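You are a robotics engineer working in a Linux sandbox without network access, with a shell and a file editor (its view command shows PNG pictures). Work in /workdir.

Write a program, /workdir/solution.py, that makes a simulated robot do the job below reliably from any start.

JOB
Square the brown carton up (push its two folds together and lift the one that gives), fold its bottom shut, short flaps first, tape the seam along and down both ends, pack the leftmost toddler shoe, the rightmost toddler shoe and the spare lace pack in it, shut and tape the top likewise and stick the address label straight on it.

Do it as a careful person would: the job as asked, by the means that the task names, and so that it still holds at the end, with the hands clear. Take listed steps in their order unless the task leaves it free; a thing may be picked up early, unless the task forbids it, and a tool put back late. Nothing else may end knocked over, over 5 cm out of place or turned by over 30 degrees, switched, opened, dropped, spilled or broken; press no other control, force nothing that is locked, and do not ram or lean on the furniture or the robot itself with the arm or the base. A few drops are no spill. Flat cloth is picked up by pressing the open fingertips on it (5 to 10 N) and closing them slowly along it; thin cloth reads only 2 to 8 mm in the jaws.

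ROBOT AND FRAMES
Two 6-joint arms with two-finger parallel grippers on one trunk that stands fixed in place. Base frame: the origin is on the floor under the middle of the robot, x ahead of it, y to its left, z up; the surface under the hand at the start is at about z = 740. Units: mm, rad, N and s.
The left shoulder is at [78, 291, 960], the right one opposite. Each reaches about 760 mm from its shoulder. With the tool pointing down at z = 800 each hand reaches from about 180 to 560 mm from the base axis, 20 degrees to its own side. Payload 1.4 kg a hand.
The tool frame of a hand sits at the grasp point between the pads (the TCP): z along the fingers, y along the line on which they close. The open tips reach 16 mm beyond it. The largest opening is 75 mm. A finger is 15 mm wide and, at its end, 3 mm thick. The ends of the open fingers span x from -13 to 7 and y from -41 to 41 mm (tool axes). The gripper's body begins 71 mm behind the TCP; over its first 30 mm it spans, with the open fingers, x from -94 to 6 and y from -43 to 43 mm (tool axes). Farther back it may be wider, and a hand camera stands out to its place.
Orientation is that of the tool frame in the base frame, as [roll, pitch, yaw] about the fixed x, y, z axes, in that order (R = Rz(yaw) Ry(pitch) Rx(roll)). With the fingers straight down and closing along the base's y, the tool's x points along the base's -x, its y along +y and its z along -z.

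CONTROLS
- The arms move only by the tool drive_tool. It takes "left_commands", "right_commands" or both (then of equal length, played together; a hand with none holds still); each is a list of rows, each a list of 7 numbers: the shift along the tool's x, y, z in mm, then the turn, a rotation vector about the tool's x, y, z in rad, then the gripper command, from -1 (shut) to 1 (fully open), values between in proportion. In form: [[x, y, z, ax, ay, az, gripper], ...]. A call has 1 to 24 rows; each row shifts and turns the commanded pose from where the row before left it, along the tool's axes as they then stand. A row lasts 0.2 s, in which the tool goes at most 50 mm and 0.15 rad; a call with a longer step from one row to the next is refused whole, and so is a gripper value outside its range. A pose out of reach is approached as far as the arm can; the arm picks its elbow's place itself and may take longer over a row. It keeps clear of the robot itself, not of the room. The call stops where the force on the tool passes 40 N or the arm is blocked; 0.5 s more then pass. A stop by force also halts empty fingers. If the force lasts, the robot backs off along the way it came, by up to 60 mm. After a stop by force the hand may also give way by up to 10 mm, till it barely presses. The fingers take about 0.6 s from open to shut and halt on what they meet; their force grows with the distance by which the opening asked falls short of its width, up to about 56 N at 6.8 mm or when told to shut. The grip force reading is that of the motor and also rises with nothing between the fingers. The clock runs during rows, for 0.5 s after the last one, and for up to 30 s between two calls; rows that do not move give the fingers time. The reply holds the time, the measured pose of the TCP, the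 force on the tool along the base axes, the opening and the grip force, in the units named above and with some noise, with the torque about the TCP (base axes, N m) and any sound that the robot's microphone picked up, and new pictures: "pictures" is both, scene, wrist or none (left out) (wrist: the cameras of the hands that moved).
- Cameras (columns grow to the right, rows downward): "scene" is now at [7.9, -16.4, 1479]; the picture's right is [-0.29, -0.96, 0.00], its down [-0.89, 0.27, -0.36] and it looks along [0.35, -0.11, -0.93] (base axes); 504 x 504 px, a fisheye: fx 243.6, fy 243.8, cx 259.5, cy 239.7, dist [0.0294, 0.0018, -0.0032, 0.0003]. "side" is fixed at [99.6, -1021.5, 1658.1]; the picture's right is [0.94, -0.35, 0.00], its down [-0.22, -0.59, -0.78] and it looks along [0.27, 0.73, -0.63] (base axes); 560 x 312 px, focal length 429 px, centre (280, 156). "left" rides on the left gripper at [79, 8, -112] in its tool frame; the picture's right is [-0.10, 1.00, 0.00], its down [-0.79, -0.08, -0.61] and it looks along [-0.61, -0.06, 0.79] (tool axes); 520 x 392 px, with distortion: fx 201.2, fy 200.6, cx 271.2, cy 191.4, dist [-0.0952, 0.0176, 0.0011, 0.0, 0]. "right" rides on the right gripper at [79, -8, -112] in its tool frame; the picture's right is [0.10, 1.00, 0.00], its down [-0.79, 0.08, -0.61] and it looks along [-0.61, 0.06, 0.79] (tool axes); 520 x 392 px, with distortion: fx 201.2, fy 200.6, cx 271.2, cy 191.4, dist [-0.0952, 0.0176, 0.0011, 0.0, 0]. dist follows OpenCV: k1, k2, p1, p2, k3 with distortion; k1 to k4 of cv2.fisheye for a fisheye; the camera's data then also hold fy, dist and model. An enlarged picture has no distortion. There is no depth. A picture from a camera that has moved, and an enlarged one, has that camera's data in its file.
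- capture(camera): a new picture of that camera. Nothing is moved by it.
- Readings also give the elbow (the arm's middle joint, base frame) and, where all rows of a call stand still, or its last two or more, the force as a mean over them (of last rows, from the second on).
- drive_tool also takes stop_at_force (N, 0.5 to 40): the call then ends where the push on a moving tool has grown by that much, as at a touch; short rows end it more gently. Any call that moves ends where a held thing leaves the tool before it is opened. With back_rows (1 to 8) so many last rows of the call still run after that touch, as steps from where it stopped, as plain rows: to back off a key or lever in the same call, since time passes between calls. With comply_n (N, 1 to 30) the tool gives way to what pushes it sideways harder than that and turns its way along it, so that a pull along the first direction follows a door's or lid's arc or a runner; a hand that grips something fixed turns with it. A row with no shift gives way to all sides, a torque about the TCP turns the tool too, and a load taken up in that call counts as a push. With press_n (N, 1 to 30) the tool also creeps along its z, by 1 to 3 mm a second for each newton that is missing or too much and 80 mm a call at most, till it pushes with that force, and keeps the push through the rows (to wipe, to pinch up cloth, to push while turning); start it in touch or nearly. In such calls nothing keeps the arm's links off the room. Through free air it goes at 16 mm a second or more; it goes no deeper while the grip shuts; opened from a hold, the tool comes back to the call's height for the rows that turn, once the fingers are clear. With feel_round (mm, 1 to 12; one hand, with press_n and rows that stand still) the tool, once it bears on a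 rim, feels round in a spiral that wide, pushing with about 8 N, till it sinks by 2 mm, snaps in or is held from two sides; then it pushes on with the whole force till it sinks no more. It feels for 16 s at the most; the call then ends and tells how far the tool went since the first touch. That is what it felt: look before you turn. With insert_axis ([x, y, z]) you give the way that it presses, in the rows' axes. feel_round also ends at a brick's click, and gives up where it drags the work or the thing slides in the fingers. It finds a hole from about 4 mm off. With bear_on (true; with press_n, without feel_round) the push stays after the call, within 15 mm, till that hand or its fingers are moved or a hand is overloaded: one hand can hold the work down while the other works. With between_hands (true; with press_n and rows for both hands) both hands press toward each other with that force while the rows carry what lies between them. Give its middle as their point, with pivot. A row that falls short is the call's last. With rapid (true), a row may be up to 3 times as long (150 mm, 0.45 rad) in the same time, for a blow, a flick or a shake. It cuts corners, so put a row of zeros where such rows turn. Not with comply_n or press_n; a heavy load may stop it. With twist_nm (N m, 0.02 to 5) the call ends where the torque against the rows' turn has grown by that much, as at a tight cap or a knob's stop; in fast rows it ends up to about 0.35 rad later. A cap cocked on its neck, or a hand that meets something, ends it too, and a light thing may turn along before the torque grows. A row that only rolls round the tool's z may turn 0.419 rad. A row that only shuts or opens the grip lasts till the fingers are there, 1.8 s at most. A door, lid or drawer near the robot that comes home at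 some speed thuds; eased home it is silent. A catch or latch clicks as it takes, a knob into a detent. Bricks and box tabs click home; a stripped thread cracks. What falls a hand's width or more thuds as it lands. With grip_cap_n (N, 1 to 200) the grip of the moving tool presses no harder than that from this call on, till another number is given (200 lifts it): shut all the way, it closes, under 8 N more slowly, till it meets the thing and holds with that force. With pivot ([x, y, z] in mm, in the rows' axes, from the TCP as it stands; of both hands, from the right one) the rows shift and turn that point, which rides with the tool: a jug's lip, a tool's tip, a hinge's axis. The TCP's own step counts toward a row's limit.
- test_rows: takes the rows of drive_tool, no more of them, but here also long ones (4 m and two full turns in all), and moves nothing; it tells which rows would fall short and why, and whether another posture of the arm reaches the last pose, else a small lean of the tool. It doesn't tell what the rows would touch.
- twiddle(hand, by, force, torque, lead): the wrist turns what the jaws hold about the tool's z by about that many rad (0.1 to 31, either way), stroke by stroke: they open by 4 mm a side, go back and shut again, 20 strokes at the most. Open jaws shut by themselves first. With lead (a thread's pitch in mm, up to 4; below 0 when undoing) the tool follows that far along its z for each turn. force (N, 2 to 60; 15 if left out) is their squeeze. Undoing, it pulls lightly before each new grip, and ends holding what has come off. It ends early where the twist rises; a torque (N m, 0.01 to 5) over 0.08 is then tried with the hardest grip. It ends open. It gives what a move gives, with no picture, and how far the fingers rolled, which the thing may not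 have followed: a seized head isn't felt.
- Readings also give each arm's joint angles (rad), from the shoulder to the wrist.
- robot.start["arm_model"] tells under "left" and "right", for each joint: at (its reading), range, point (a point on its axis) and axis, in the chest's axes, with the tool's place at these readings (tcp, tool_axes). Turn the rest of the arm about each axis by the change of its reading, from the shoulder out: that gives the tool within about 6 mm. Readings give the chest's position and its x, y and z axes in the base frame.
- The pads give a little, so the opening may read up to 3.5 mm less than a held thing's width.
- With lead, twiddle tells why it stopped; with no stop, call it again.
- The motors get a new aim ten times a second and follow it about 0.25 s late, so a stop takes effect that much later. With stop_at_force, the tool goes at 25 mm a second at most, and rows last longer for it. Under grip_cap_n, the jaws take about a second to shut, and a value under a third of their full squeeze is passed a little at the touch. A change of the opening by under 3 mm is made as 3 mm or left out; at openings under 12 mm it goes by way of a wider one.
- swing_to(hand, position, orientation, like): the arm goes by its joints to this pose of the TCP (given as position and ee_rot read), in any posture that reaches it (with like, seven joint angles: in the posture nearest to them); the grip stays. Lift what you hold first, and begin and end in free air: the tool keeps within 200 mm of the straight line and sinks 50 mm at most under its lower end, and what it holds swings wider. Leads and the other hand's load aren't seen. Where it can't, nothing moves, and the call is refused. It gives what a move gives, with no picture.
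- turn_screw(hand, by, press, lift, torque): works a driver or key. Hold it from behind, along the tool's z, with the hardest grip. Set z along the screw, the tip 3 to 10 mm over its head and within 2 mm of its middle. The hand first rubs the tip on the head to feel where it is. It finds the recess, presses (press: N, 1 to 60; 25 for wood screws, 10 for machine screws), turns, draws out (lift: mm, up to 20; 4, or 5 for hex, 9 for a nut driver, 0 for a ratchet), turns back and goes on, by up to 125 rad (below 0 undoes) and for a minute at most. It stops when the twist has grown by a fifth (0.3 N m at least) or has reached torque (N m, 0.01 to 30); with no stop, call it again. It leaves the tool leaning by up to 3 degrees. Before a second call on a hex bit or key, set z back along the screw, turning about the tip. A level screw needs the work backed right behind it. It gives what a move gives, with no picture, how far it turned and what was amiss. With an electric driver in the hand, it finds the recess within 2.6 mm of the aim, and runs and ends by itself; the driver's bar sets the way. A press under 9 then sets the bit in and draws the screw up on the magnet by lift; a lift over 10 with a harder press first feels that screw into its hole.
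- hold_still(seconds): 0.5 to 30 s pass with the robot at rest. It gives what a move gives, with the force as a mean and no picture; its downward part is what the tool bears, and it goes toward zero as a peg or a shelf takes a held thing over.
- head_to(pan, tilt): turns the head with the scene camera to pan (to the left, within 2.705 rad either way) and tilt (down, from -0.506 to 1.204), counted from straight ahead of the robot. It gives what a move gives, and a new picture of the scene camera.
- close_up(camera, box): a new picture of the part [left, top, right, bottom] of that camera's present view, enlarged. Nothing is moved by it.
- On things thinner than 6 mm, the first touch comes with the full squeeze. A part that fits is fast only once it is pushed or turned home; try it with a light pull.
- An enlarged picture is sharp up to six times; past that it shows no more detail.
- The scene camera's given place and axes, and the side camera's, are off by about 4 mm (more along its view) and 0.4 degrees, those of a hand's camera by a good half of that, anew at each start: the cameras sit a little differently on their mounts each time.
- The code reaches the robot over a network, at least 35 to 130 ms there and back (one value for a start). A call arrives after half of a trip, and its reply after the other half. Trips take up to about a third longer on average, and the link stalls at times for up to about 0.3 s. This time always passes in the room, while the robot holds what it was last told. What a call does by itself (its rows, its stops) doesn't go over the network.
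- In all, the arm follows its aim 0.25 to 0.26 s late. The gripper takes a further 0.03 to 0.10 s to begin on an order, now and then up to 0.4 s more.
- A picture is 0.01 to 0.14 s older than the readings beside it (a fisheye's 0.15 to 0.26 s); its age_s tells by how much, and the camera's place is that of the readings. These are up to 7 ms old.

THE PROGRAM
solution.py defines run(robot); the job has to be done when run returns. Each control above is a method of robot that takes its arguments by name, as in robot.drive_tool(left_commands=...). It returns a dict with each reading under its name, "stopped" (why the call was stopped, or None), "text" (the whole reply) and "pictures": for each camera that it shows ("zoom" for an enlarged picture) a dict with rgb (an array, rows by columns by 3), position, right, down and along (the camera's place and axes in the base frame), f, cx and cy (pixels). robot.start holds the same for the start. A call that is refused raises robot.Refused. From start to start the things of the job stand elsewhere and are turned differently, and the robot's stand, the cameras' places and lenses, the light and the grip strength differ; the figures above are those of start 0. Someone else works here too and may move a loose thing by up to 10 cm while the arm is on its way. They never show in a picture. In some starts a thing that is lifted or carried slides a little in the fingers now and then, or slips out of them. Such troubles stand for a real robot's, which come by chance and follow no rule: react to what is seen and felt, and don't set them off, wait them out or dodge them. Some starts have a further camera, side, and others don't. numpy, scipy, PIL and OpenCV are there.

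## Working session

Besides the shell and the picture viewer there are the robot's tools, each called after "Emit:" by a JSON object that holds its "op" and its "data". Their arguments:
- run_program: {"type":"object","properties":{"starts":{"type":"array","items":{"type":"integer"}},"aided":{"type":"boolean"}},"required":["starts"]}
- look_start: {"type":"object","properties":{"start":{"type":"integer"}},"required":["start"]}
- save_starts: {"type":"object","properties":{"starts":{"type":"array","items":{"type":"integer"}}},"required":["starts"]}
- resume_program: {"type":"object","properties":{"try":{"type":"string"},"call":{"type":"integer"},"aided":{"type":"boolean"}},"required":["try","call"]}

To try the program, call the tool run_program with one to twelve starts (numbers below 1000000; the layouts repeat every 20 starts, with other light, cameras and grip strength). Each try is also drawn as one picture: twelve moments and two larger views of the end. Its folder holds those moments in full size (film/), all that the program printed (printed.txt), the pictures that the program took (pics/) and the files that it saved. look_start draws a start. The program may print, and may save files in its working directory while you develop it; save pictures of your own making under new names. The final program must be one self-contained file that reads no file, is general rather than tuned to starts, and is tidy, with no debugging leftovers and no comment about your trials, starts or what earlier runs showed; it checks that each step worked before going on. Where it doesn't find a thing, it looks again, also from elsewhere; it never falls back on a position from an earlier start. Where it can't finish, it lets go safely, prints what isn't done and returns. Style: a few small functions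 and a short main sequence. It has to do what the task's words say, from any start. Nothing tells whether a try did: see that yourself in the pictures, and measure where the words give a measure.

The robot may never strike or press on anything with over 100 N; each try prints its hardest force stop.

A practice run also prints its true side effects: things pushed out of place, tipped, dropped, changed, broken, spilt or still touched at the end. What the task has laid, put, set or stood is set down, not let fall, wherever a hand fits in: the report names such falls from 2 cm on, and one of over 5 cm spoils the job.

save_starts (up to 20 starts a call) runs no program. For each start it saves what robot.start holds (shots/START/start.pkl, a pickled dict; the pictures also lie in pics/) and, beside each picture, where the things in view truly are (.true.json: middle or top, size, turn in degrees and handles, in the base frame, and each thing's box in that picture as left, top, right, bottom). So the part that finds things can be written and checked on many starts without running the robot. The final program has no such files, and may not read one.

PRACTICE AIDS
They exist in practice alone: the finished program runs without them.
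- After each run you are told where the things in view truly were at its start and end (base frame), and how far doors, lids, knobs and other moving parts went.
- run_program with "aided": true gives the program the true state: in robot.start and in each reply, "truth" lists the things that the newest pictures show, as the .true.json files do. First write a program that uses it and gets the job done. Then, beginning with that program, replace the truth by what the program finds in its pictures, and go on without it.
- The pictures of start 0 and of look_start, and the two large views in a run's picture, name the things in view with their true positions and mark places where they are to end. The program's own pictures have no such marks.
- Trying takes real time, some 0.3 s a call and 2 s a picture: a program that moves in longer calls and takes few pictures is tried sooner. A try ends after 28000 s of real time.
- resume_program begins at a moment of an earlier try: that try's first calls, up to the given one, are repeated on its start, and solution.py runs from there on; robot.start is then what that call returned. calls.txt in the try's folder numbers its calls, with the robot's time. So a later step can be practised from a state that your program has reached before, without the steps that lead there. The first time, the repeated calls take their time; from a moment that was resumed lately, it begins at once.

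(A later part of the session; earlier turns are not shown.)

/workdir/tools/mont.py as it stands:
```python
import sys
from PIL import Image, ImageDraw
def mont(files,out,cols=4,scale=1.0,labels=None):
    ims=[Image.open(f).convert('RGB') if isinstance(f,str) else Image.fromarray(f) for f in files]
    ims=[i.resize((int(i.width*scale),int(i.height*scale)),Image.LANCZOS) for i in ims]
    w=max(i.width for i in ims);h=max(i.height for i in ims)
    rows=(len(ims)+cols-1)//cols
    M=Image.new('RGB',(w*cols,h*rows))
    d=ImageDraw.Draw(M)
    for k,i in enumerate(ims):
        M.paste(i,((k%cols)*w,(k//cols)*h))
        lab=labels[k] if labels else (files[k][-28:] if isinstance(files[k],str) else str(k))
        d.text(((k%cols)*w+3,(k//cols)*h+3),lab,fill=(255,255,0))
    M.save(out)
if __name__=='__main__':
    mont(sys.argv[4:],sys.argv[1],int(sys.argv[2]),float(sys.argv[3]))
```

View /workdir/v/a.png

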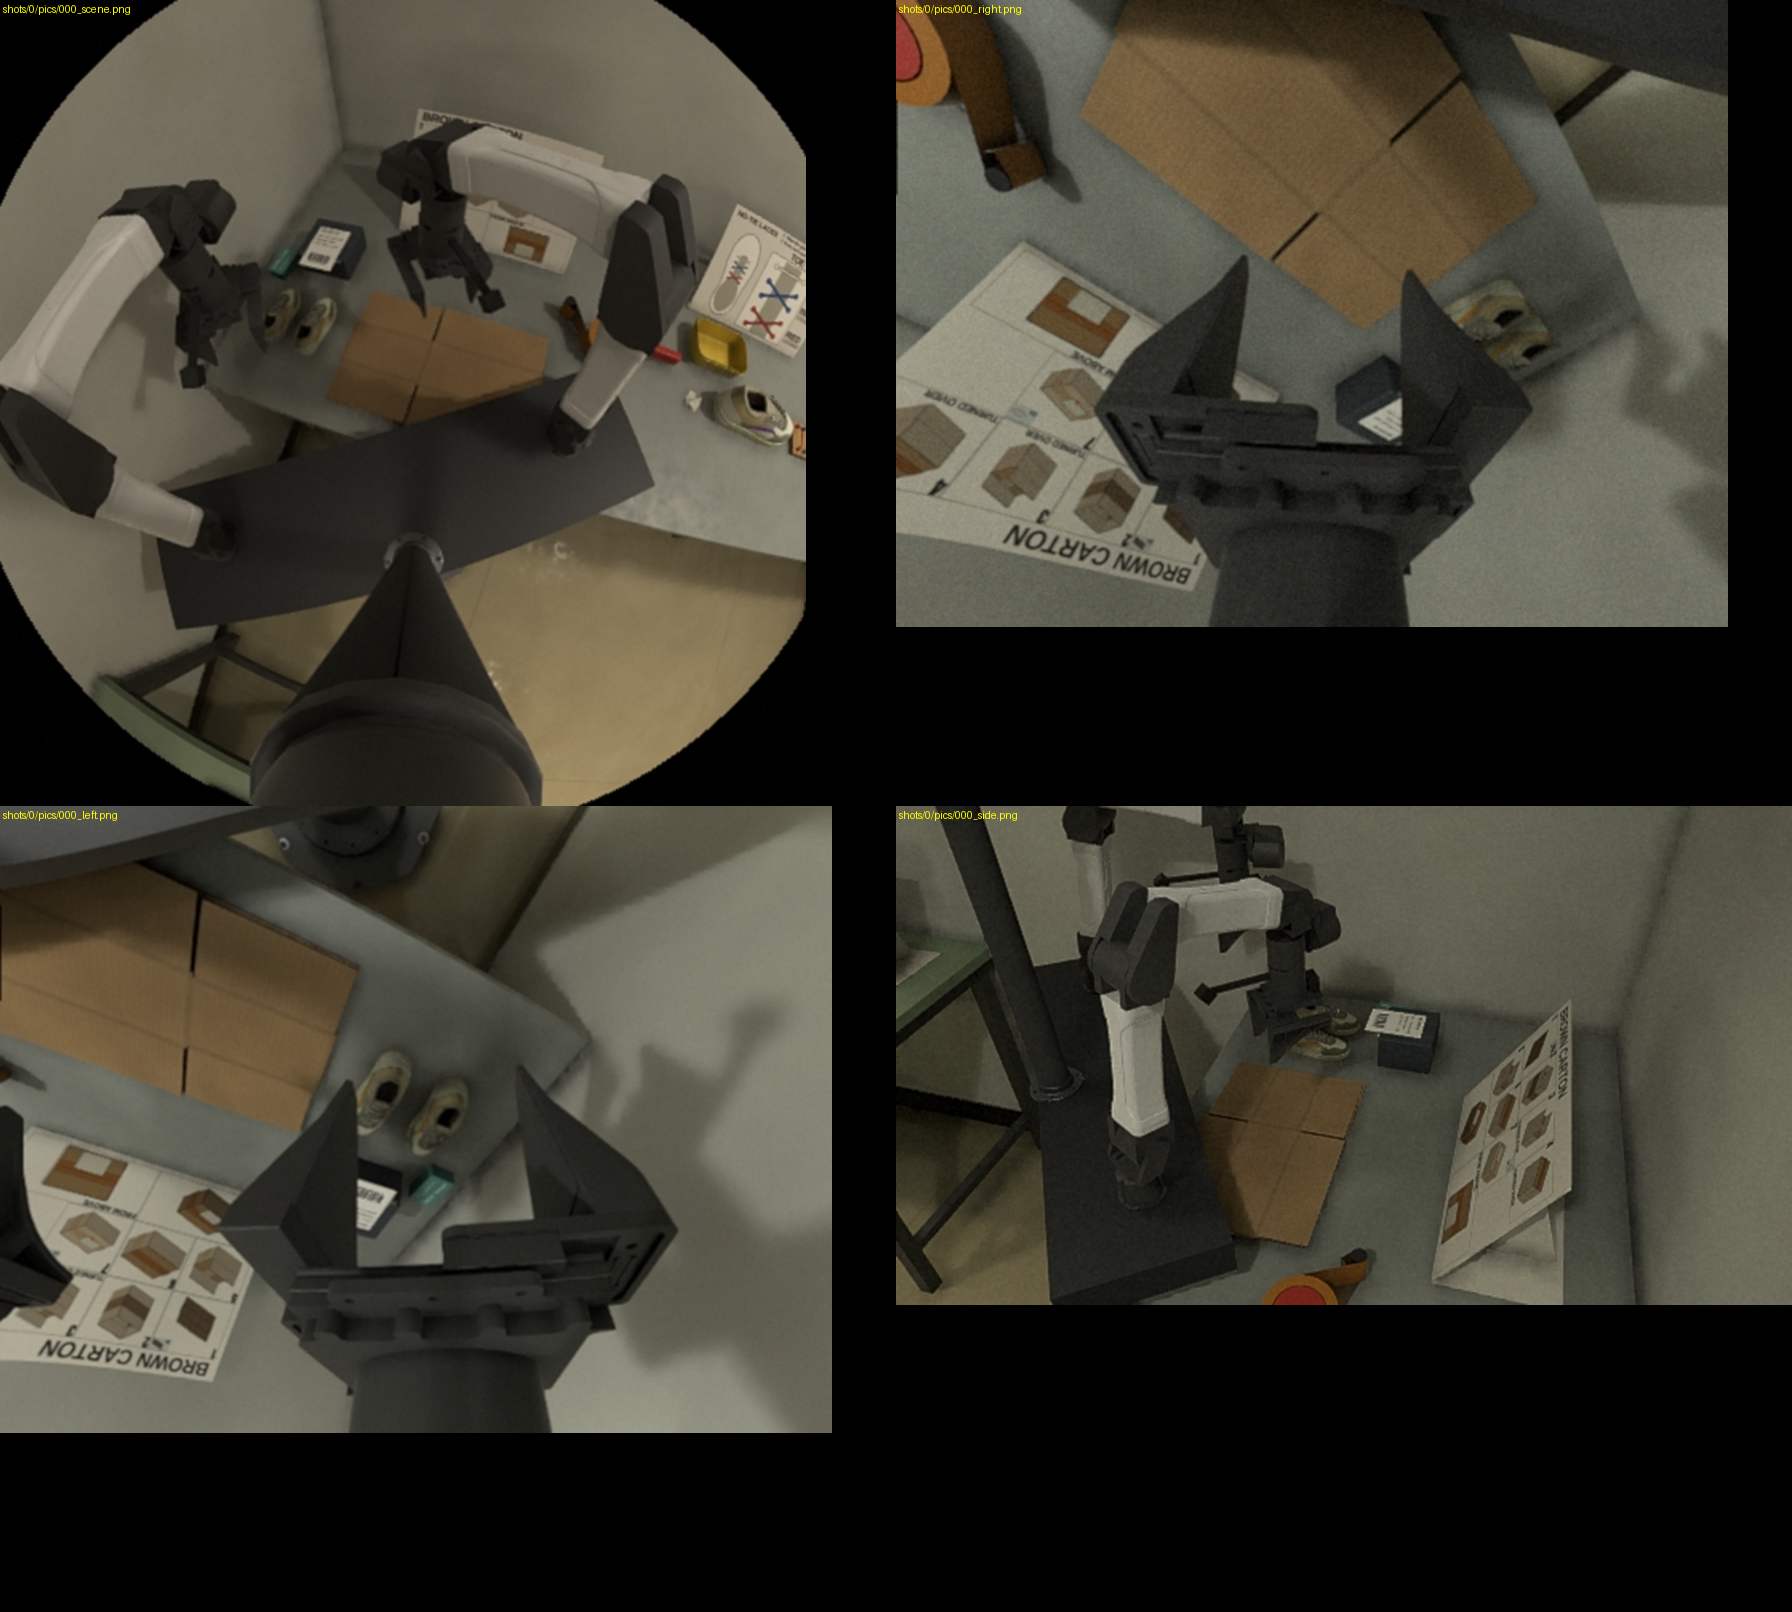

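View /workdir/v/b.png

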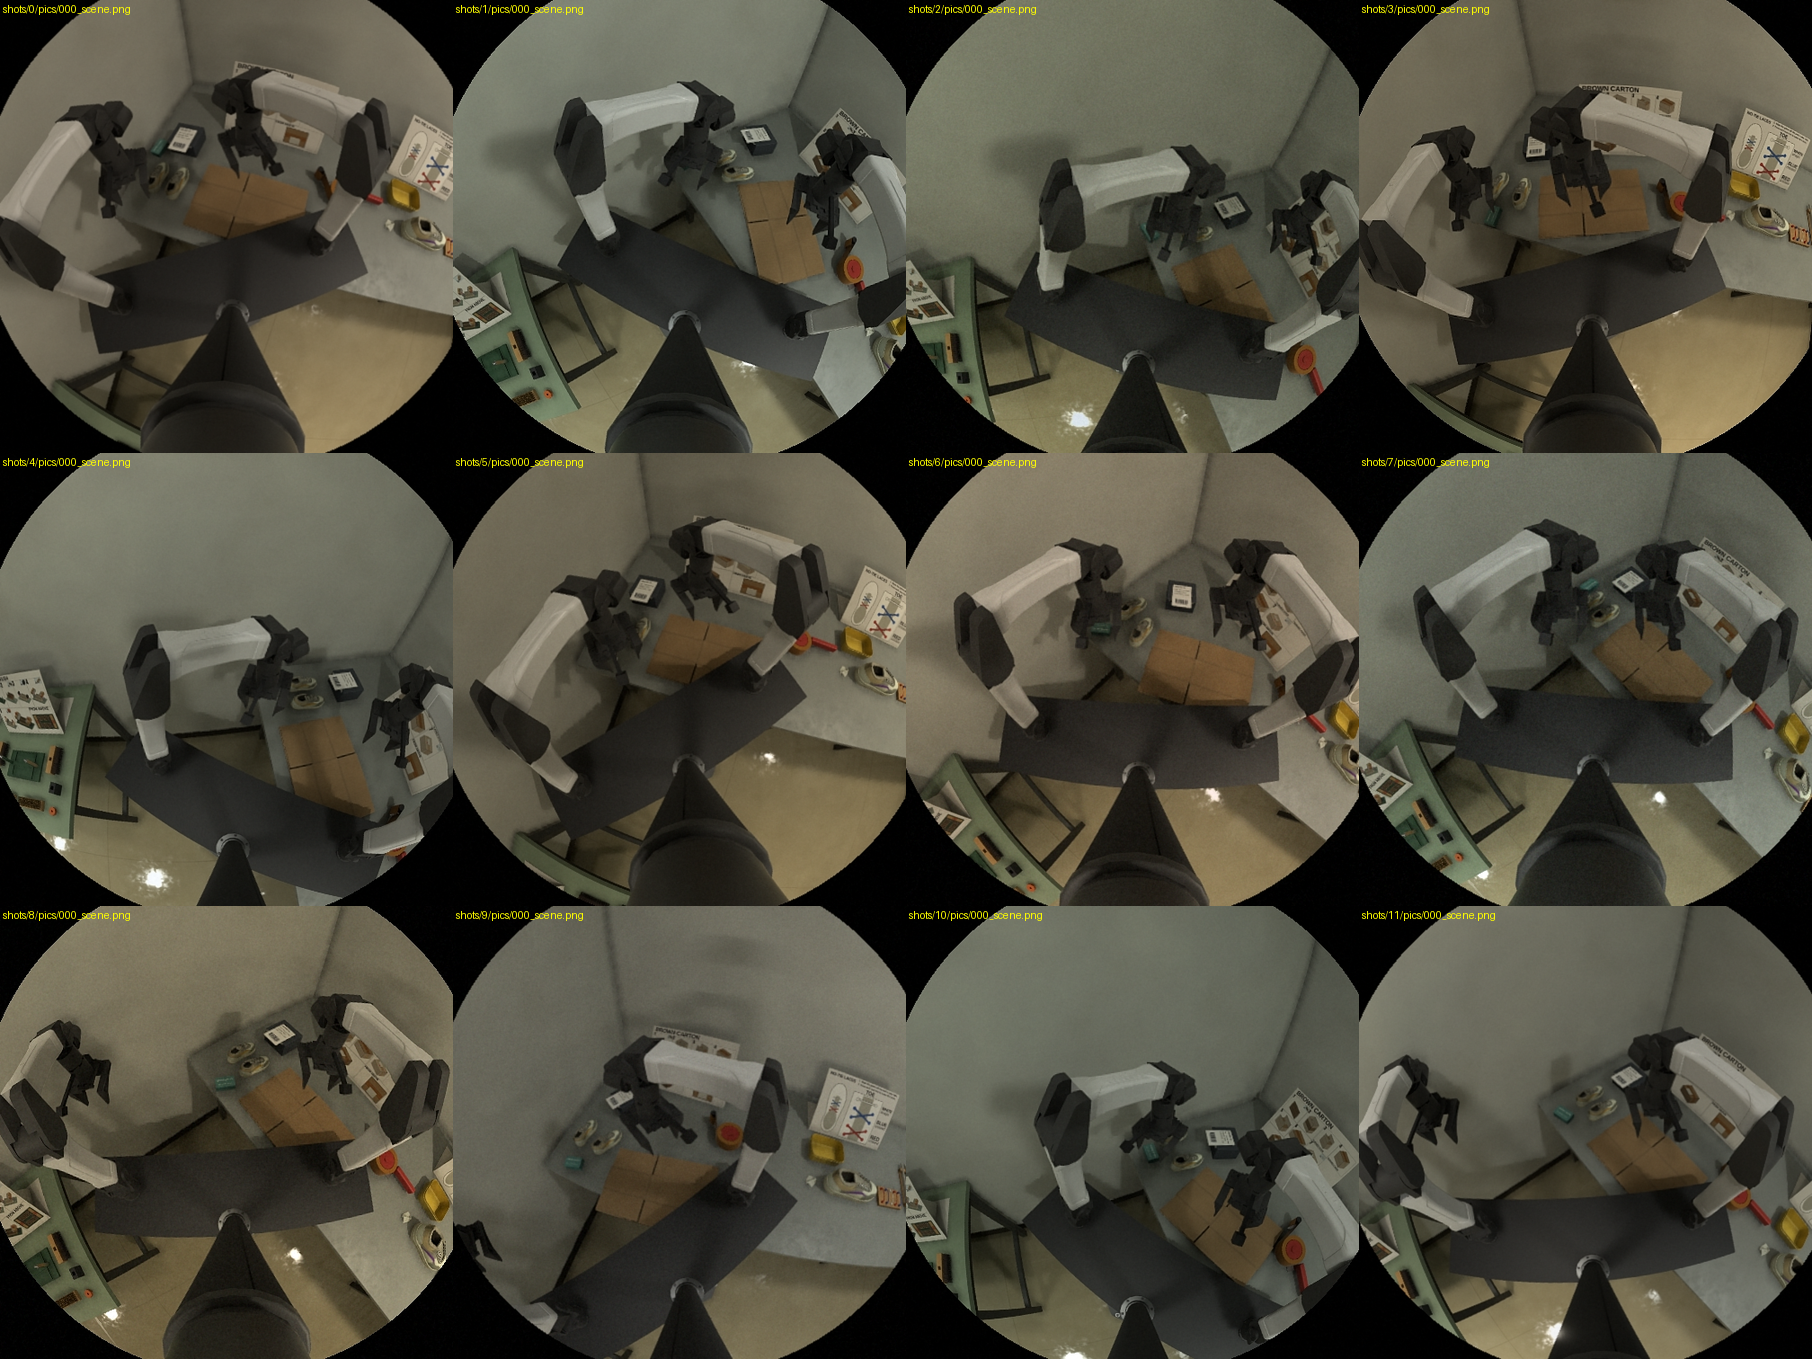

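```bash
cd /workdir; cat > solution.py <<'E'
import numpy as np, os, time, sys
def run(robot):
    print(os.getcwd(), os.listdir('.'), sys.version, os.path.exists('/workdir/tools/mont.py'))
    print([a for a in dir(robot) if not a.startswith('_')])
    r=robot.head_to(pan=-0.6,tilt=0.9)
    print(r['text'])
    r=robot.close_up(camera='side',box=[330,110,430,300])
    print(r['text'])
    r=robot.close_up(camera='side',box=[280,110,380,180])
    r=robot.close_up(camera='right',box=[0,140,250,380])
    r=robot.close_up(camera='left',box=[0,190,170,370])
    r=robot.swing_to(hand='right',position=[200,-480,1000],orientation=[3.14,0,3.14-0.6])
    print(r['text'])
    r=robot.capture(camera='right')
    print(r['text'])
    r=robot.capture(camera='scene')
    p=r['pictures']['scene']
    r=robot.close_up(camera='scene',box=[170,90,330,250])
    print({k:v for k,v in r['pictures']['zoom'].items() if k!='rgb'})
    r=robot.close_up(camera='right',box=[130,20,410,280])
    r=robot.test_rows(right_commands=[[0,0,100,0,0,0,1],[0,0,400,0,0,0,1]])
    print(r)
E
```

```text
(no output)
```

Emit:
{"op": "run_program", "data": {"starts": [0], "aided": true}}

```text
start 0: the program ran to its end; ended at 4 s after 11 calls; force stops 0; side effects: none; picture: runs/002_start0/film.png
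truly, at the start (base frame, mm): toddler shoe middle [511.0, 138.0, 771.0], turned -123.0 degrees; brown carton inside top [297.0, -66.0, 828.0], turned -126.0 degrees; toddler shoe middle [458.0, 65.0, 771.0], turned -129.0 degrees; spare lace pack middle [656.0, 110.0, 754.0], turned -42.0 degrees; address label middle [611.0, 4.0, 815.0], turned -126.0 degrees; brown carton back wall middle [234.0, -230.0, 752.0], turned to 178.0 degrees (shut 90.0, open 0.0); brown carton left wall middle [354.0, -64.0, 749.0], turned to 2.0 degrees (shut 90.0, open 0.0); brown carton back top flap middle [311.0, -285.0, 752.0], turned to 0.0 degrees (shut 90.0, open 0.0); brown carton front top flap middle [410.0, -147.0, 742.0], turned to 0.0 degrees (shut 90.0, open 0.0); brown carton back bottom flap middle [158.0, -175.0, 752.0], turned to 0.0 degrees (shut 90.0, open 0.0); brown carton left top flap middle [427.0, -116.0, 749.0], turned to 0.0 degrees (shut 90.0, open 0.0); brown carton front bottom flap middle [257.0, -37.0, 742.0], turned to 0.0 degrees (shut 90.0, open 0.0); brown carton left bottom flap middle [281.0, -11.0, 749.0], turned to 0.0 degrees (shut 90.0, open 0.0); brown carton right top flap middle [287.0, -311.0, 745.0], turned to -0.0 degrees (shut 90.0, open 0.0); label feeder middle [633.0, -11.0, 777.0], turned -126.0 degrees; red tape gun middle [212.0, -561.0, 769.0], turned 54.0 degrees
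truly, at the end (base frame, mm): toddler shoe middle [511.0, 138.0, 771.0], turned -123.0 degrees; brown carton inside top [297.0, -66.0, 828.0], turned -126.0 degrees; toddler shoe middle [458.0, 65.0, 771.0], turned -129.0 degrees; spare lace pack middle [656.0, 110.0, 754.0], turned -42.0 degrees; address label middle [611.0, 4.0, 815.0], turned -126.0 degrees; red tape gun middle [212.0, -561.0, 769.0], turned 54.0 degrees; brown carton left bottom flap middle [281.0, -11.0, 749.0], turned to 0.0 degrees (shut 90.0, open 0.0); brown carton right top flap middle [287.0, -311.0, 745.0], turned to -0.0 degrees (shut 90.0, open 0.0); brown carton front bottom flap middle [257.0, -37.0, 742.0], turned to 0.0 degrees (shut 90.0, open 0.0); brown carton back top flap middle [311.0, -285.0, 752.0], turned to 0.0 degrees (shut 90.0, open 0.0); brown carton right wall middle [214.0, -259.0, 745.0], turned to 2.0 degrees (shut 90.0, open 0.0); brown carton left wall middle [354.0, -64.0, 749.0], turned to 2.0 degrees (shut 90.0, open 0.0); brown carton back wall middle [234.0, -230.0, 752.0], turned to 178.0 degrees (shut 90.0, open 0.0); shoe wipe middle [38.0, -703.0, 747.0], its own corners [[32.0, -694.0, 749.0], [32.0, -705.0, 744.0], [44.0, -713.0, 746.0], [45.0, -705.0, 741.0]], 49% lying open; brown carton back bottom flap middle [158.0, -175.0, 752.0], turned to 0.0 degrees (shut 90.0, open 0.0); brown carton left top flap middle [427.0, -116.0, 749.0], turned to 0.0 degrees (shut 90.0, open 0.0)
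truly, parts that move: brown carton back wall turns from 90 (shut) to 0 (open) degrees: 178 at the start, 178 to 178 on the way, 178 at the end; brown carton left wall turns from 90 (shut) to 0 (open) degrees: 2 at the start, 2 to 2 on the way, 2 at the end; brown carton back top flap turns from 90 (shut) to 0 (open) degrees: 0 at the start, 0 to 0 on the way, 0 at the end; brown carton front top flap turns from 90 (shut) to 0 (open) degrees: 0 at the start, 0 to 0 on the way, 0 at the end; brown carton back bottom flap turns from 90 (shut) to 0 (open) degrees: 0 at the start, 0 to 0 on the way, 0 at the end; brown carton left top flap turns from 90 (shut) to 0 (open) degrees: 0 at the start, 0 to 0 on the way, 0 at the end; brown carton front bottom flap turns from 90 (shut) to 0 (open) degrees: 0 at the start, 0 to 0 on the way, 0 at the end; brown carton left bottom flap turns from 90 (shut) to 0 (open) degrees: 0 at the start, 0 to 0 on the way, 0 at the end
 'yaw': -126.0, 'tilt': 0, 'foot_top_z': [814.0, 816.0]}, {'name': 'red tape gun', 'centre': [212.0, -561.0, 769.0], 'size': [307.0, 125.0, 58.0], 'yaw': 54.0, 'tilt': 0, 'foot_top_z': [740.0, 798.0], 'handles': [[172.0, -647.0, 769.0]]}, {'name': 'brown carton left bottom flap', 'centre': [281.0, -11.0, 749.0], 'handles': [[237.0, -13.0, 750.0]], 'moves': 'turns', 'axis': [-0.58, -0.81, 0.03], 'pivot': [316.0, -36.0, 749.0], 'now': 0.0, 'shut_open': [90.0, 0.0]}, {'name': 'brown carton right top flap', 'centre': [287.0, -311.0, 745.0], 'handles': [[315.0, -331.0, 745.0]], 'moves': 'turns', 'axis': [-0.58, -0.81, 0.03], 'pivot': [252.0, -286.0, 745.0], 'now': -0.0, 'shut_open': [90.0, 0.0]}, {'name': 'brown carton front bottom flap', 'centre': [257.0, -37.0, 742.0], 'handles': [[252.0, 15.0, 742.0]], 'moves': 'turns',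 'axis': [0.58, 0.81, 0.0], 'pivot': [292.0, -63.0, 742.0], 'now': 0.0, 'shut_open': [90.0, 0.0]}, {'name': 'brown carton back top flap', 'centre': [311.0, -285.0, 752.0], 'handles': [[339.0, -305.0, 752.0]], 'moves': 'turns', 'axis': [0.58, 0.81, 0.0], 'pivot': [276.0, -260.0, 752.0], 'now': 0.0, 'shut_open': [90.0, 0.0]}, {'name': 'brown carton right wall', 'centre': [214.0, -259.0, 745.0], 'moves': 'turns', 'axis': [-0.81, 0.58, 0.0], 'pivot': [263.0, -190.0, 743.0], 'now': 2.0, 'shut_open': [90.0, 0.0]}, {'name': 'brown carton left wall', 'centre': [354.0, -64.0, 749.0], 'moves': 'turns', 'axis': [-0.81, 0.58, 0.0], 'pivot': [304.0, -133.0, 750.0], 'now': 2.0, 'shut_open': [90.0, 0.0]}, {'name': 'brown carton back wall', 'centre': [234.0, -230.0, 752.0], 'moves': 'turns', 'axis': [-0.81, 0.58, 0.0], 'pivot': [164.0, -328.0, 750.0], 'now': 178.0, 'shut_open': [90.0, 0.0]}, {'name': 'shoe wipe', 'centre': [38.0, -703.0, 747.0], 'corners': [[34.0, -729.0, 749.0], [62.0, -709.0, 745.0], [40.0, -675.0, 751.0], [13.0, -696.0, 741.0]], 'top_z': 757.0, 'own_corners': [[32.0, -694.0, 749.0], [32.0, -705.0, 744.0], [44.0, -713.0, 746.0], [45.0, -705.0, 741.0]], 'lies_open': 0.49}, {'name': 'brown carton back bottom flap', 'centre': [158.0, -175.0, 752.0], 'handles': [[107.0, -187.0, 752.0]], 'moves': 'turns', 'axis': [-0.58, -0.81, 0.0], 'pivot': [193.0, -201.0, 752.0], 'now': 0.0, 'shut_open': [90.0, 0.0]}, {'name': 'brown carton left top flap', 'centre': [427.0, -116.0, 749.0], 'handles': [[455.0, -136.0, 749.0]], 'moves': 'turns', 'axis': [0.58, 0.81, -0.03], 'pivot': [392.0, -91.0, 749.0], 'now': 0.0, 'shut_open': [90.0, 0.0]}], 'pictures': {}}
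```

```bash
cd /workdir; ls -R runs | head -60; cat runs/002_start0/calls.txt; cut -c1-600 runs/002_start0/printed.txt
```

```text
runs:
002_start0

runs/002_start0:
calls.txt
film
film.png
pics
printed.txt
solution.py

runs/002_start0/film:
00_0s.png
01_0s.png
02_1s.png
03_1s.png
04_1s.png
05_1s.png
06_4s.png
07_4s.png
08_4s.png
09_4s.png
10_4s.png
11_4s.png

runs/002_start0/pics:
000_left.json
000_left.png
000_right.json
000_right.png
000_scene.json
000_scene.png
000_side.json
000_side.png
001_scene.json
001_scene.png
002_zoom.json
002_zoom.png
003_zoom.json
003_zoom.png
004_zoom.json
004_zoom.png
005_zoom.json
005_zoom.png
007_right.json
007_right.png
008_scene.json
008_scene.png
009_zoom.json
009_zoom.png
010_zoom.json
010_zoom.png
1 1.3 s head_to
2 1.4 s close_up
3 1.5 s close_up
4 1.6 s close_up
5 1.7 s close_up
6 3.4 s swing_to
7 3.5 s capture
8 3.6 s capture
9 3.7 s close_up
10 3.8 s close_up
11 3.9 s test_rows
/workdir/runs/002_start0 ['.link', 'solution.py', 'printed.txt', 'pics'] 3.13.15 (main, Aug  5 2026, 12:25:43) [GCC 15.3.0] True
['Refused', 'start']
time: 1.3
left_position: [295.9, 157.6, 1003.6]
left_ee_rot: [3.136, 0.005, 3.14]
left_ft_force: [-0.7, 0.7, 0.3]
left_ft_torque: [0.0, 0.02, 0.0]
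left_grip_width: 75.0
left_finger_force: 0.1
left_joint angles: [0.475, 0.162, 0.0, 1.555, 1.422, 1.578, 0.473]
left_elbow: [116.0, 271.2, 1221.1]
right_position: [294.7, -158.0, 976.3]
right_ee_rot: [3.133, 0.003, 3.14]
right_ft_force: [0.5, 0.7, -0.3]
right_ft_torque: [-0.01, 0.0, 0.0]
right_grip_width: 75.0
right_finger_force: 0.0
right_joint angles: [0.468, 0.147, 0.0, 1.681, 1.307, 1.566, 0.469]
right_elbow: [112.0, -274.0, 1220.9]
chest position: [-0.0, -0.1, 960.0]
chest axes: [[1.0, 0.0, 0.0], [0.0, 1.0, 0.0], [0.0, 0.0, 1.0]]
head pan, tilt: [-0.599, 0.899]
1.64 times; it has an f, cx and cy of its own
time: 3.4
left_position: [295.8, 157.5, 1003.6]
left_ee_rot: [3.136, 0.005, 3.14]
left_ft_force: [-0.2, 0.3, -2.3]
left_ft_torque: [-0.02, 0.0, -0.02]
left_grip_width: 75.0
left_finger_force: 0.0
left_joint angles: [0.475, 0.162, 0.0, 1.555, 1.422, 1.578, 0.473]
left_elbow: [116.0, 271.2, 1221.1]
right_position: [203.3, -483.6, 999.2]
right_ee_rot: [-3.133, 0.009, 2.539]
right_ft_force: [3.8, -2.8, 2.3]
right_ft_torque: [-0.05, 0.0, -0.06]
right_grip_width: 75.0
right_finger_force: 0.0
right_joint angles: [-0.857, 0.003, 0.0, 1.745, 1.382, 1.576, -0.255]
right_elbow: [73.9, -316.1, 1223.9]
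chest position: [-0.0, -0.1, 960.0]
chest axes: [[1.0, -0.0001, 0.0], [0.0001, 1.0, 0.0], [0.0, 0.0, 1.0]]
head pan, tilt: [-0.599, 0.899]
taken
{'position': array([  17. ,  -43.1, 1499.2]), 'right': array([-0.564 , -0.8258,  0.    ]), 'down': array([-0.6463,  0.4414, -0.6224]), 'along': array([ 0.514 , -0.3511, -0.7827]), 'f': 650.3, 'cx': 284.1, 'cy': 474.9, 'age_s': 0.214}
{'stopped': None, 'text': "right hand would fall short: row 2 (row 2: the arm would meet the robot's body; short by 256.0 mm and 0.0 rad; another posture of the arm reaches the last pose)", 'right hand would fall short': "row 2 (row 2: the arm would meet the robot's body; short by 256.0 mm and 0.0 rad; another posture of the arm reaches the last pose)", 'truth': [{'name': 'toddler shoe', 'centre': [511.0, 138.0, 771.0], 'size': [54.0, 143.0, 63.0], 'yaw': -123.0, 'tilt': 0, 'foot_top_z': [740.0, 803.0]}, {'name': 'brown carton inside', 'top': [297.0, -66.0, 828.0], 'size': [228.0, 158.0], 'yaw
```

```bash
cd /workdir; P=runs/002_start0/pics; python3 tools/mont.py v/a.png 3 1.2 $P/002_zoom.png $P/003_zoom.png $P/004_zoom.png $P/005_zoom.png $P/007_right.png $P/008_scene.png $P/009_zoom.png $P/010_zoom.png
```

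```text
(no output)
```

View /workdir/v/a.png

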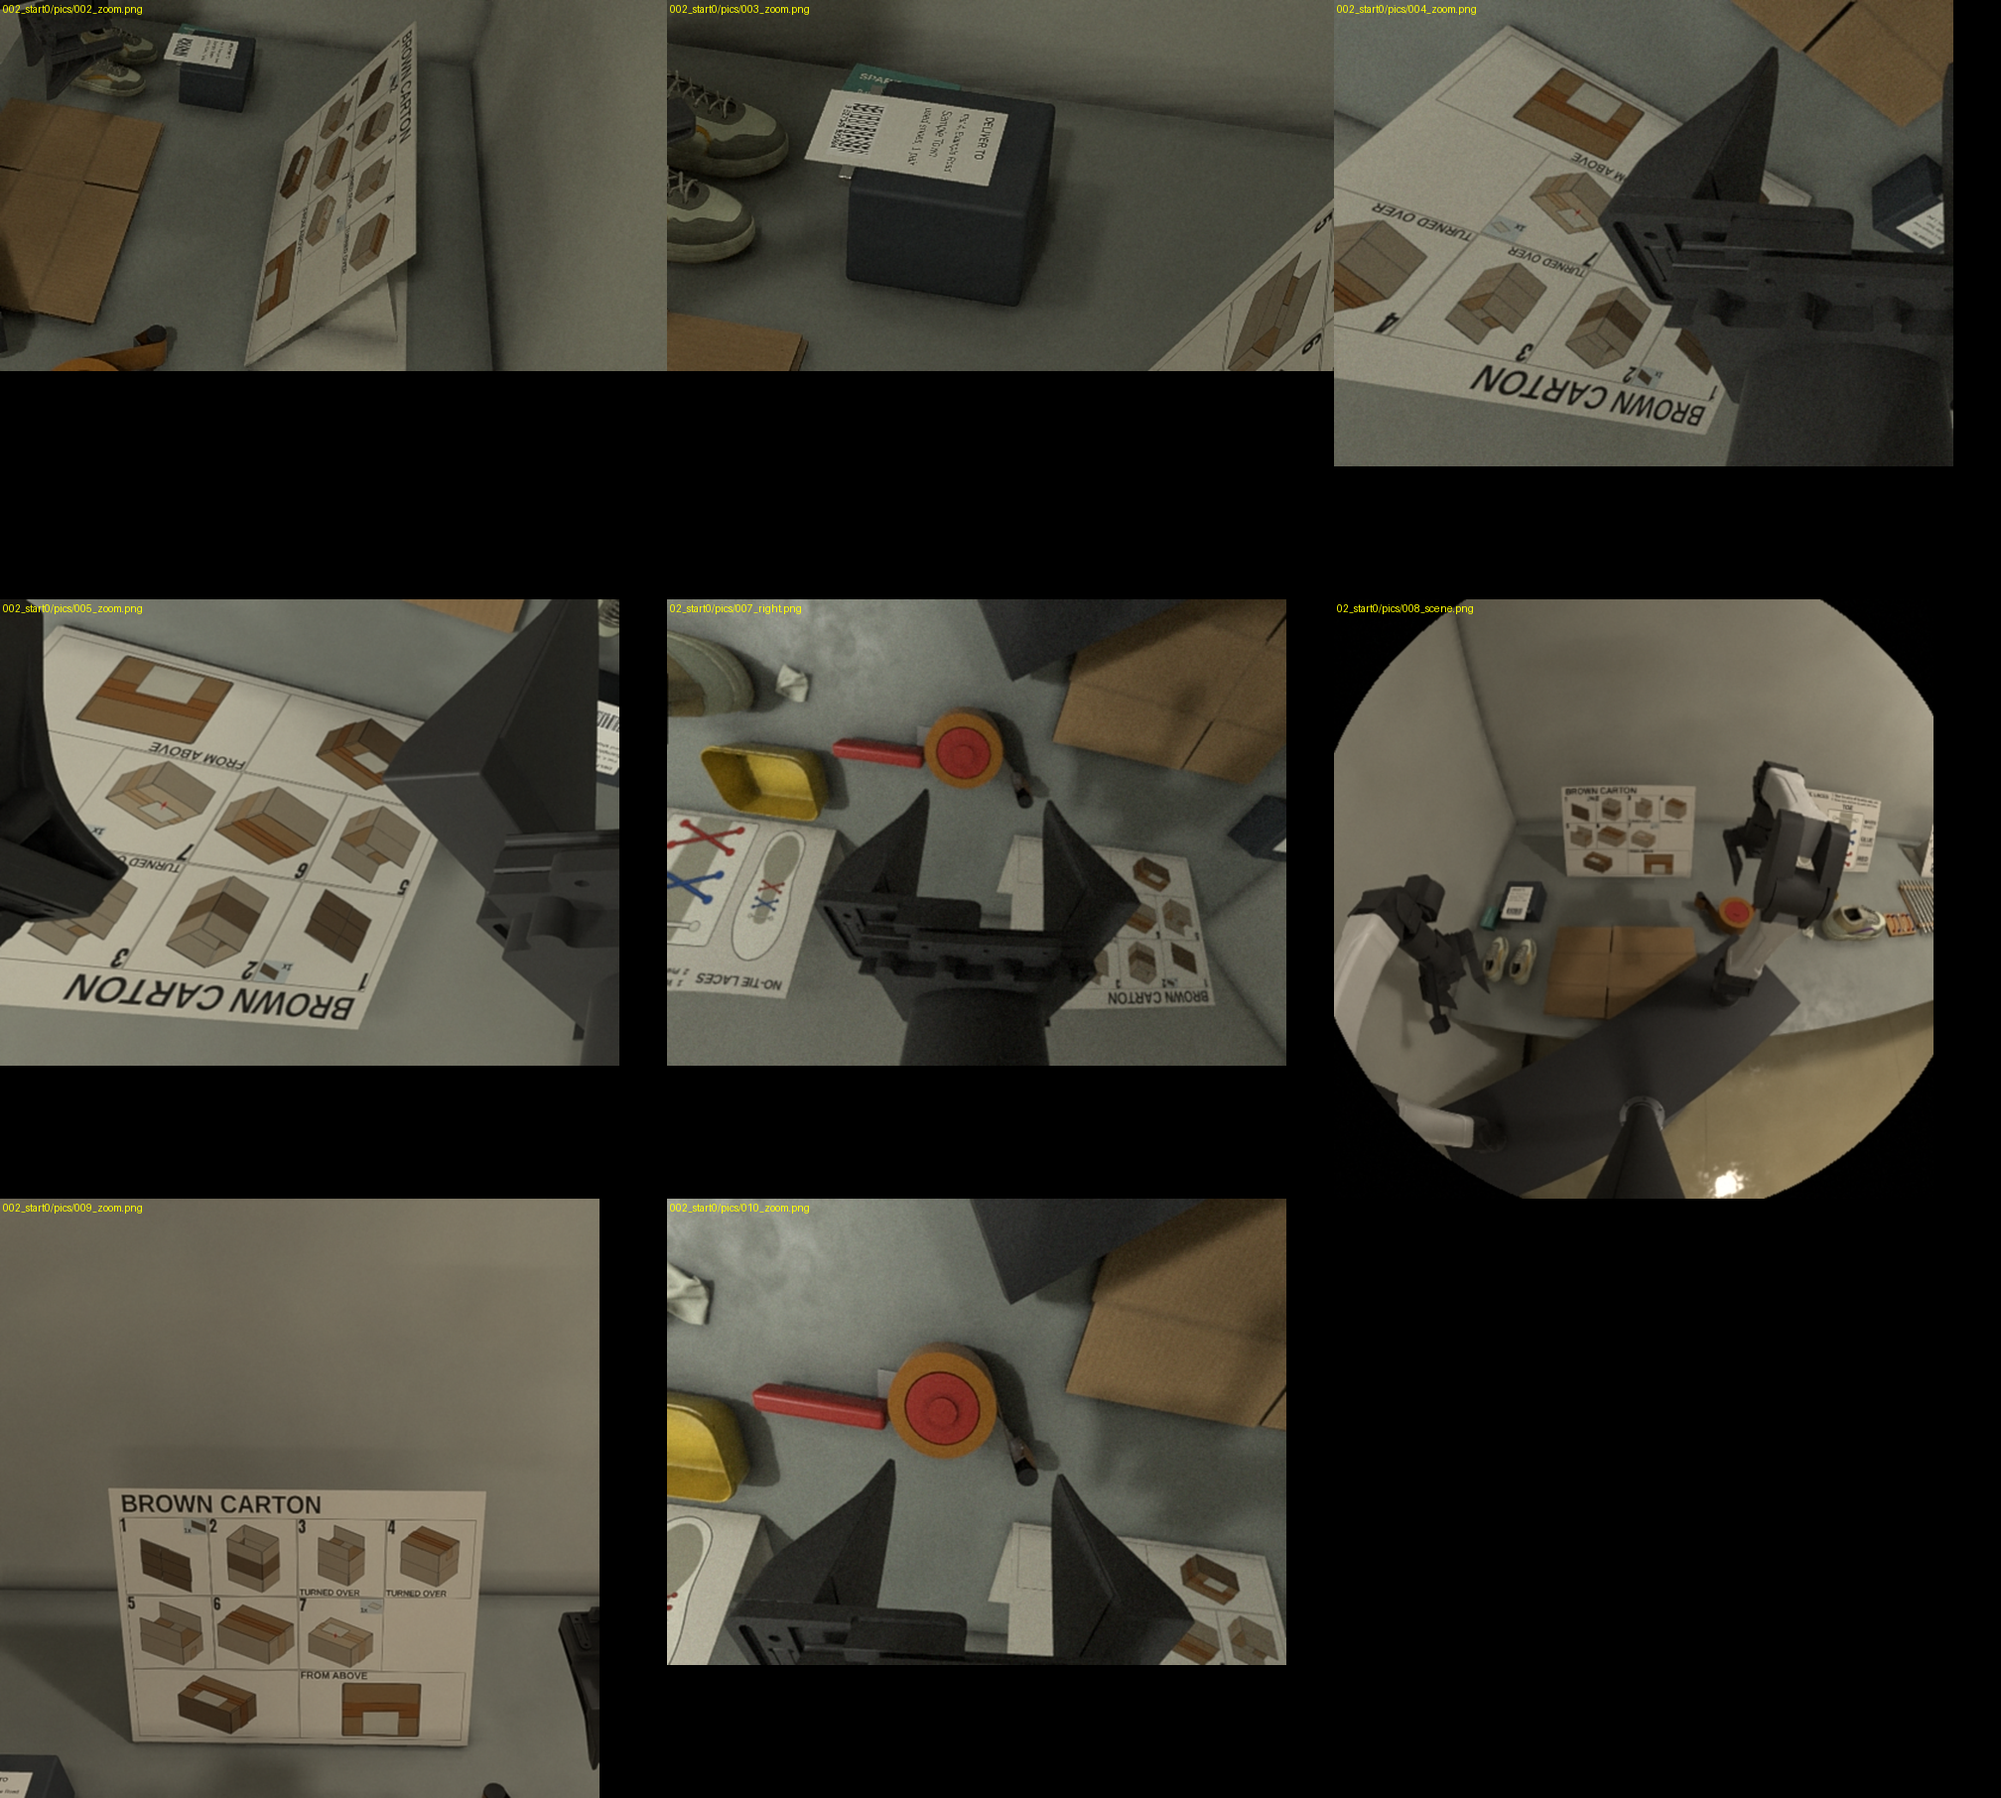

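View /workdir/runs/002_start0/film.png

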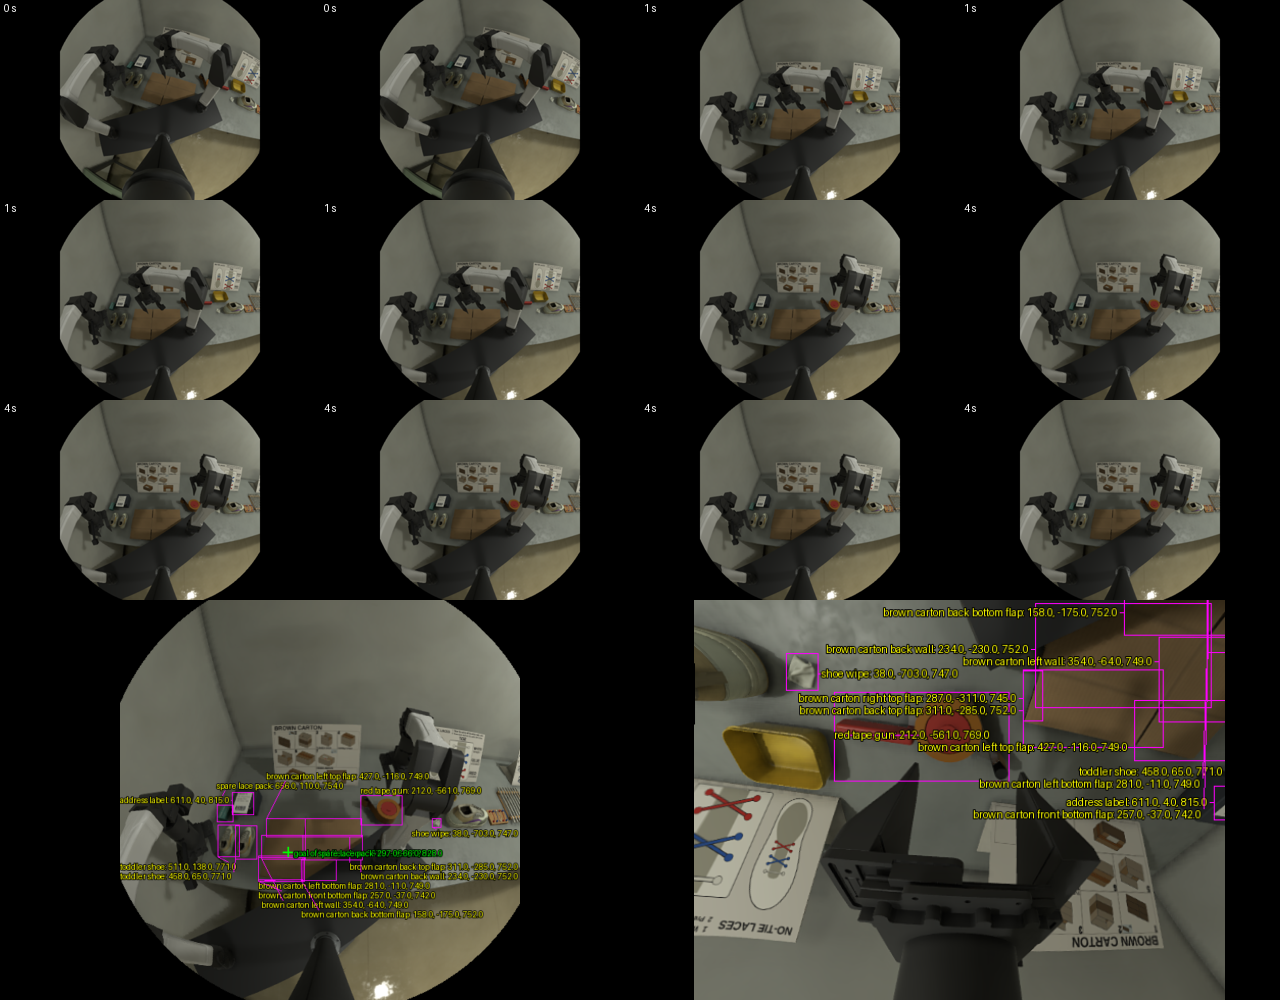

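```bash
cd /workdir
mkdir -p dev; cat > dev/kin.py <<'E'
import numpy as np
from scipy.spatial.transform import Rotation as Rot
class Arm:
    def __init__(s,m,chest=(0,0,960.)):
        k=[0,1,3,4,5,6]
        s.q0=np.array(m['at'])[k]; s.rng=np.array(m['range'])[k]
        s.P=np.array(m['point'])[k]+chest; s.A=np.array(m['axis'])[k]; s.A/=np.linalg.norm(s.A,axis=1)[:,None]
        s.p0=np.array(m['tcp'])+chest
        U,_,V=np.linalg.svd(np.array(m['tool_axes']).T); s.R0=U@V
    def fk(s,q,full=False):
        R=np.eye(3);t=np.zeros(3);P=[];A=[]
        for i in range(6):
            a=R@s.A[i];p=R@s.P[i]+t;P.append(p);A.append(a)
            Ri=Rot.from_rotvec(a*(q[i]-s.q0[i])).as_matrix()
            R=Ri@R;t=Ri@(t-p)+p
        if full: return R@s.p0+t,R@s.R0,np.array(P),np.array(A)
        return R@s.p0+t,R@s.R0
E
python3 - <<'E'
import pickle,sys,numpy as np
sys.path.insert(0,'dev');from kin import *
np.set_printoptions(precision=3,suppress=True)
for i in (0,5):
  s=pickle.load(open(f'shots/{i}/start.pkl','rb'))
  for h in ('left','right'):
    a=Arm(s['arm_model'][h])
    p,R,P,A=a.fk([0,0,np.pi/2,np.pi/2,np.pi/2,0],True)
    print(h,p,'\n',R,'\n',np.c_[P,A],a.rng.tolist())
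E
```

```text
left [ 280.994  300.054 1043.69 ] 
 [[-1. -0. -0.]
 [-0.  1.  0.]
 [ 0.  0. -1.]] 
 [[  60.     300.     919.1      0.       0.      -1.   ]
 [  80.037  299.964  960.      -0.       1.       0.   ]
 [  80.036  300.007 1224.041   -0.       1.       0.   ]
 [ 325.036  300.013 1283.976   -0.       1.       0.   ]
 [ 364.475  300.025 1210.       1.       0.      -0.   ]
 [ 325.048  299.987 1174.675   -0.      -0.       1.   ]] [[-2.58309, 3.01942], [-1.53589, 2.05949], [0.03491, 3.05433], [-1.53589, 1.53589], [0.03491, 3.10669], [-2.05949, 2.05949]]
right [ 280.962 -300.04  1043.747] 
 [[-1. -0. -0.]
 [-0.  1. -0.]
 [ 0. -0. -1.]] 
 [[  60.    -300.     919.1      0.       0.       1.   ]
 [  79.991 -299.917  960.       0.       1.       0.   ]
 [  80.024 -300.013 1223.957    0.       1.      -0.   ]
 [ 324.995 -299.972 1284.005    0.       1.      -0.   ]
 [ 364.473 -300.03  1210.034   -1.       0.       0.   ]
 [ 325.012 -300.006 1174.702   -0.      -0.      -1.   ]] [[-2.58309, 3.01942], [-1.53589, 2.05949], [0.03491, 3.05433], [-1.53589, 1.53589], [0.03491, 3.10669], [-2.05949, 2.05949]]
left [ 281.025  300.072 1043.655] 
 [[-1. -0.  0.]
 [-0.  1. -0.]
 [-0. -0. -1.]] 
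 [[  60.     300.     919.1      0.       0.      -1.   ]
 [  79.99   299.935  960.      -0.       1.       0.   ]
 [  79.986  299.98  1223.977   -0.       1.      -0.   ]
 [ 325.018  299.971 1283.992   -0.       1.      -0.   ]
 [ 364.487  299.972 1209.998    1.       0.       0.   ]
 [ 325.029  300.044 1174.69    -0.       0.       1.   ]] [[-2.58309, 3.01942], [-1.53589, 2.05949], [0.03491, 3.05433], [-1.53589, 1.53589], [0.03491, 3.10669], [-2.05949, 2.05949]]
right [ 281.054 -300.026 1043.722] 
 [[-1.  0.  0.]
 [ 0.  1.  0.]
 [-0.  0. -1.]] 
 [[  60.    -300.     919.1      0.       0.       1.   ]
 [  80.044 -300.008  960.       0.       1.       0.   ]
 [  80.008 -299.929 1224.036    0.       1.      -0.   ]
 [ 325.008 -300.018 1284.044    0.       1.       0.   ]
 [ 364.467 -299.986 1210.02    -1.       0.      -0.   ]
 [ 325.01  -299.996 1174.742    0.       0.      -1.   ]] [[-2.58309, 3.01942], [-1.53589, 2.05949], [0.03491, 3.05433], [-1.53589, 1.53589], [0.03491, 3.10669], [-2.05949, 2.05949]]
```

```bash
cd /workdir; cat > dev/d0.py <<'E'
import numpy as np, time
from scipy.spatial.transform import Rotation as Rot
np.set_printoptions(precision=2,suppress=True,linewidth=200)
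def pose(r,h): return np.array(r[h+'_position']),Rot.from_euler('xyz',r[h+'_ee_rot']).as_matrix()
def tool(z,x):
    z=np.array(z,float);z/=np.linalg.norm(z);x=np.array(x,float);x-=z*(x@z);x/=np.linalg.norm(x)
    return np.c_[x,np.cross(z,x),z]
def eul(R): return Rot.from_matrix(R).as_euler('xyz').tolist()
def show(r,h): print('%.1f'%r['time'],h,np.array(r[h+'_position']),np.array(r[h+'_ee_rot']),'F',r[h+'_ft_force'],'q',r[h+'_joint angles'],r[h+'_grip_width'],r['stopped'])
E
cat > solution.py <<'E'
import sys; sys.path.insert(0,'/workdir/dev')
from d0 import *
def run(robot):
    h='right'
    t=time.time()
    for rows in ([[0,0,0,0,0,0,1]],[[0,0,0,0,0,0,1]],[[-40,0,0,0,0,0,1]]*3,[[0,0,0,0,0,0,1]],[[0,0,0,0,0,0,1]]*3,[[2,0,0,0,0,0,1]],[[2,0,0,0,0,0,1]],[[2,0,0,0,0,0,1]],[[2,0,0,0,0,0,1]],[[2,0,0,0,0,0,1]],[[0,0,40,0,0,0,1]]*3,[[0,0,0,0,0,0,1]],[[0,0,-40,0,0,0,1]]*3,[[0,0,0,0,0,0,1]],[[0,-40,0,0,0,0,1]]*3,[[0,0,0,0,0,0,1]],[[0,40,0,0,0,0,1]]*3,[[0,0,0,0,0,0,1]]):
        r=robot.drive_tool(right_commands=rows,pictures='none'); print(np.sum(rows,0)[:3],end=' ');show(r,h)
    print(time.time()-t, r['time']); print(r['text'])
    u=np.array([np.cos(-.63),np.sin(-.63),0]); v=np.array([-u[1],u[0],0])
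    r=robot.swing_to(hand='right',position=[300,-520,880],orientation=eul(tool([0,0,-1],-u))); show(r,h)
    r=robot.capture(camera='right')
    r=robot.close_up(camera='right',box=[150,0,400,190])
    r=robot.swing_to(hand='right',position=[310,-410,850],orientation=eul(tool([-.3,-.5,-1],[0.5,0.8,0]))); show(r,h)
    r=robot.capture(camera='right')
    r=robot.swing_to(hand='right',position=[310,-300,900],orientation=eul(tool([0,0,-1],[0.3,0.9,0]))); show(r,h)
    r=robot.capture(camera='right')
    r=robot.head_to(pan=-0.7,tilt=0.9)
    r=robot.close_up(camera='side',box=[220,240,340,312])
E
```

```text
(no output)
```

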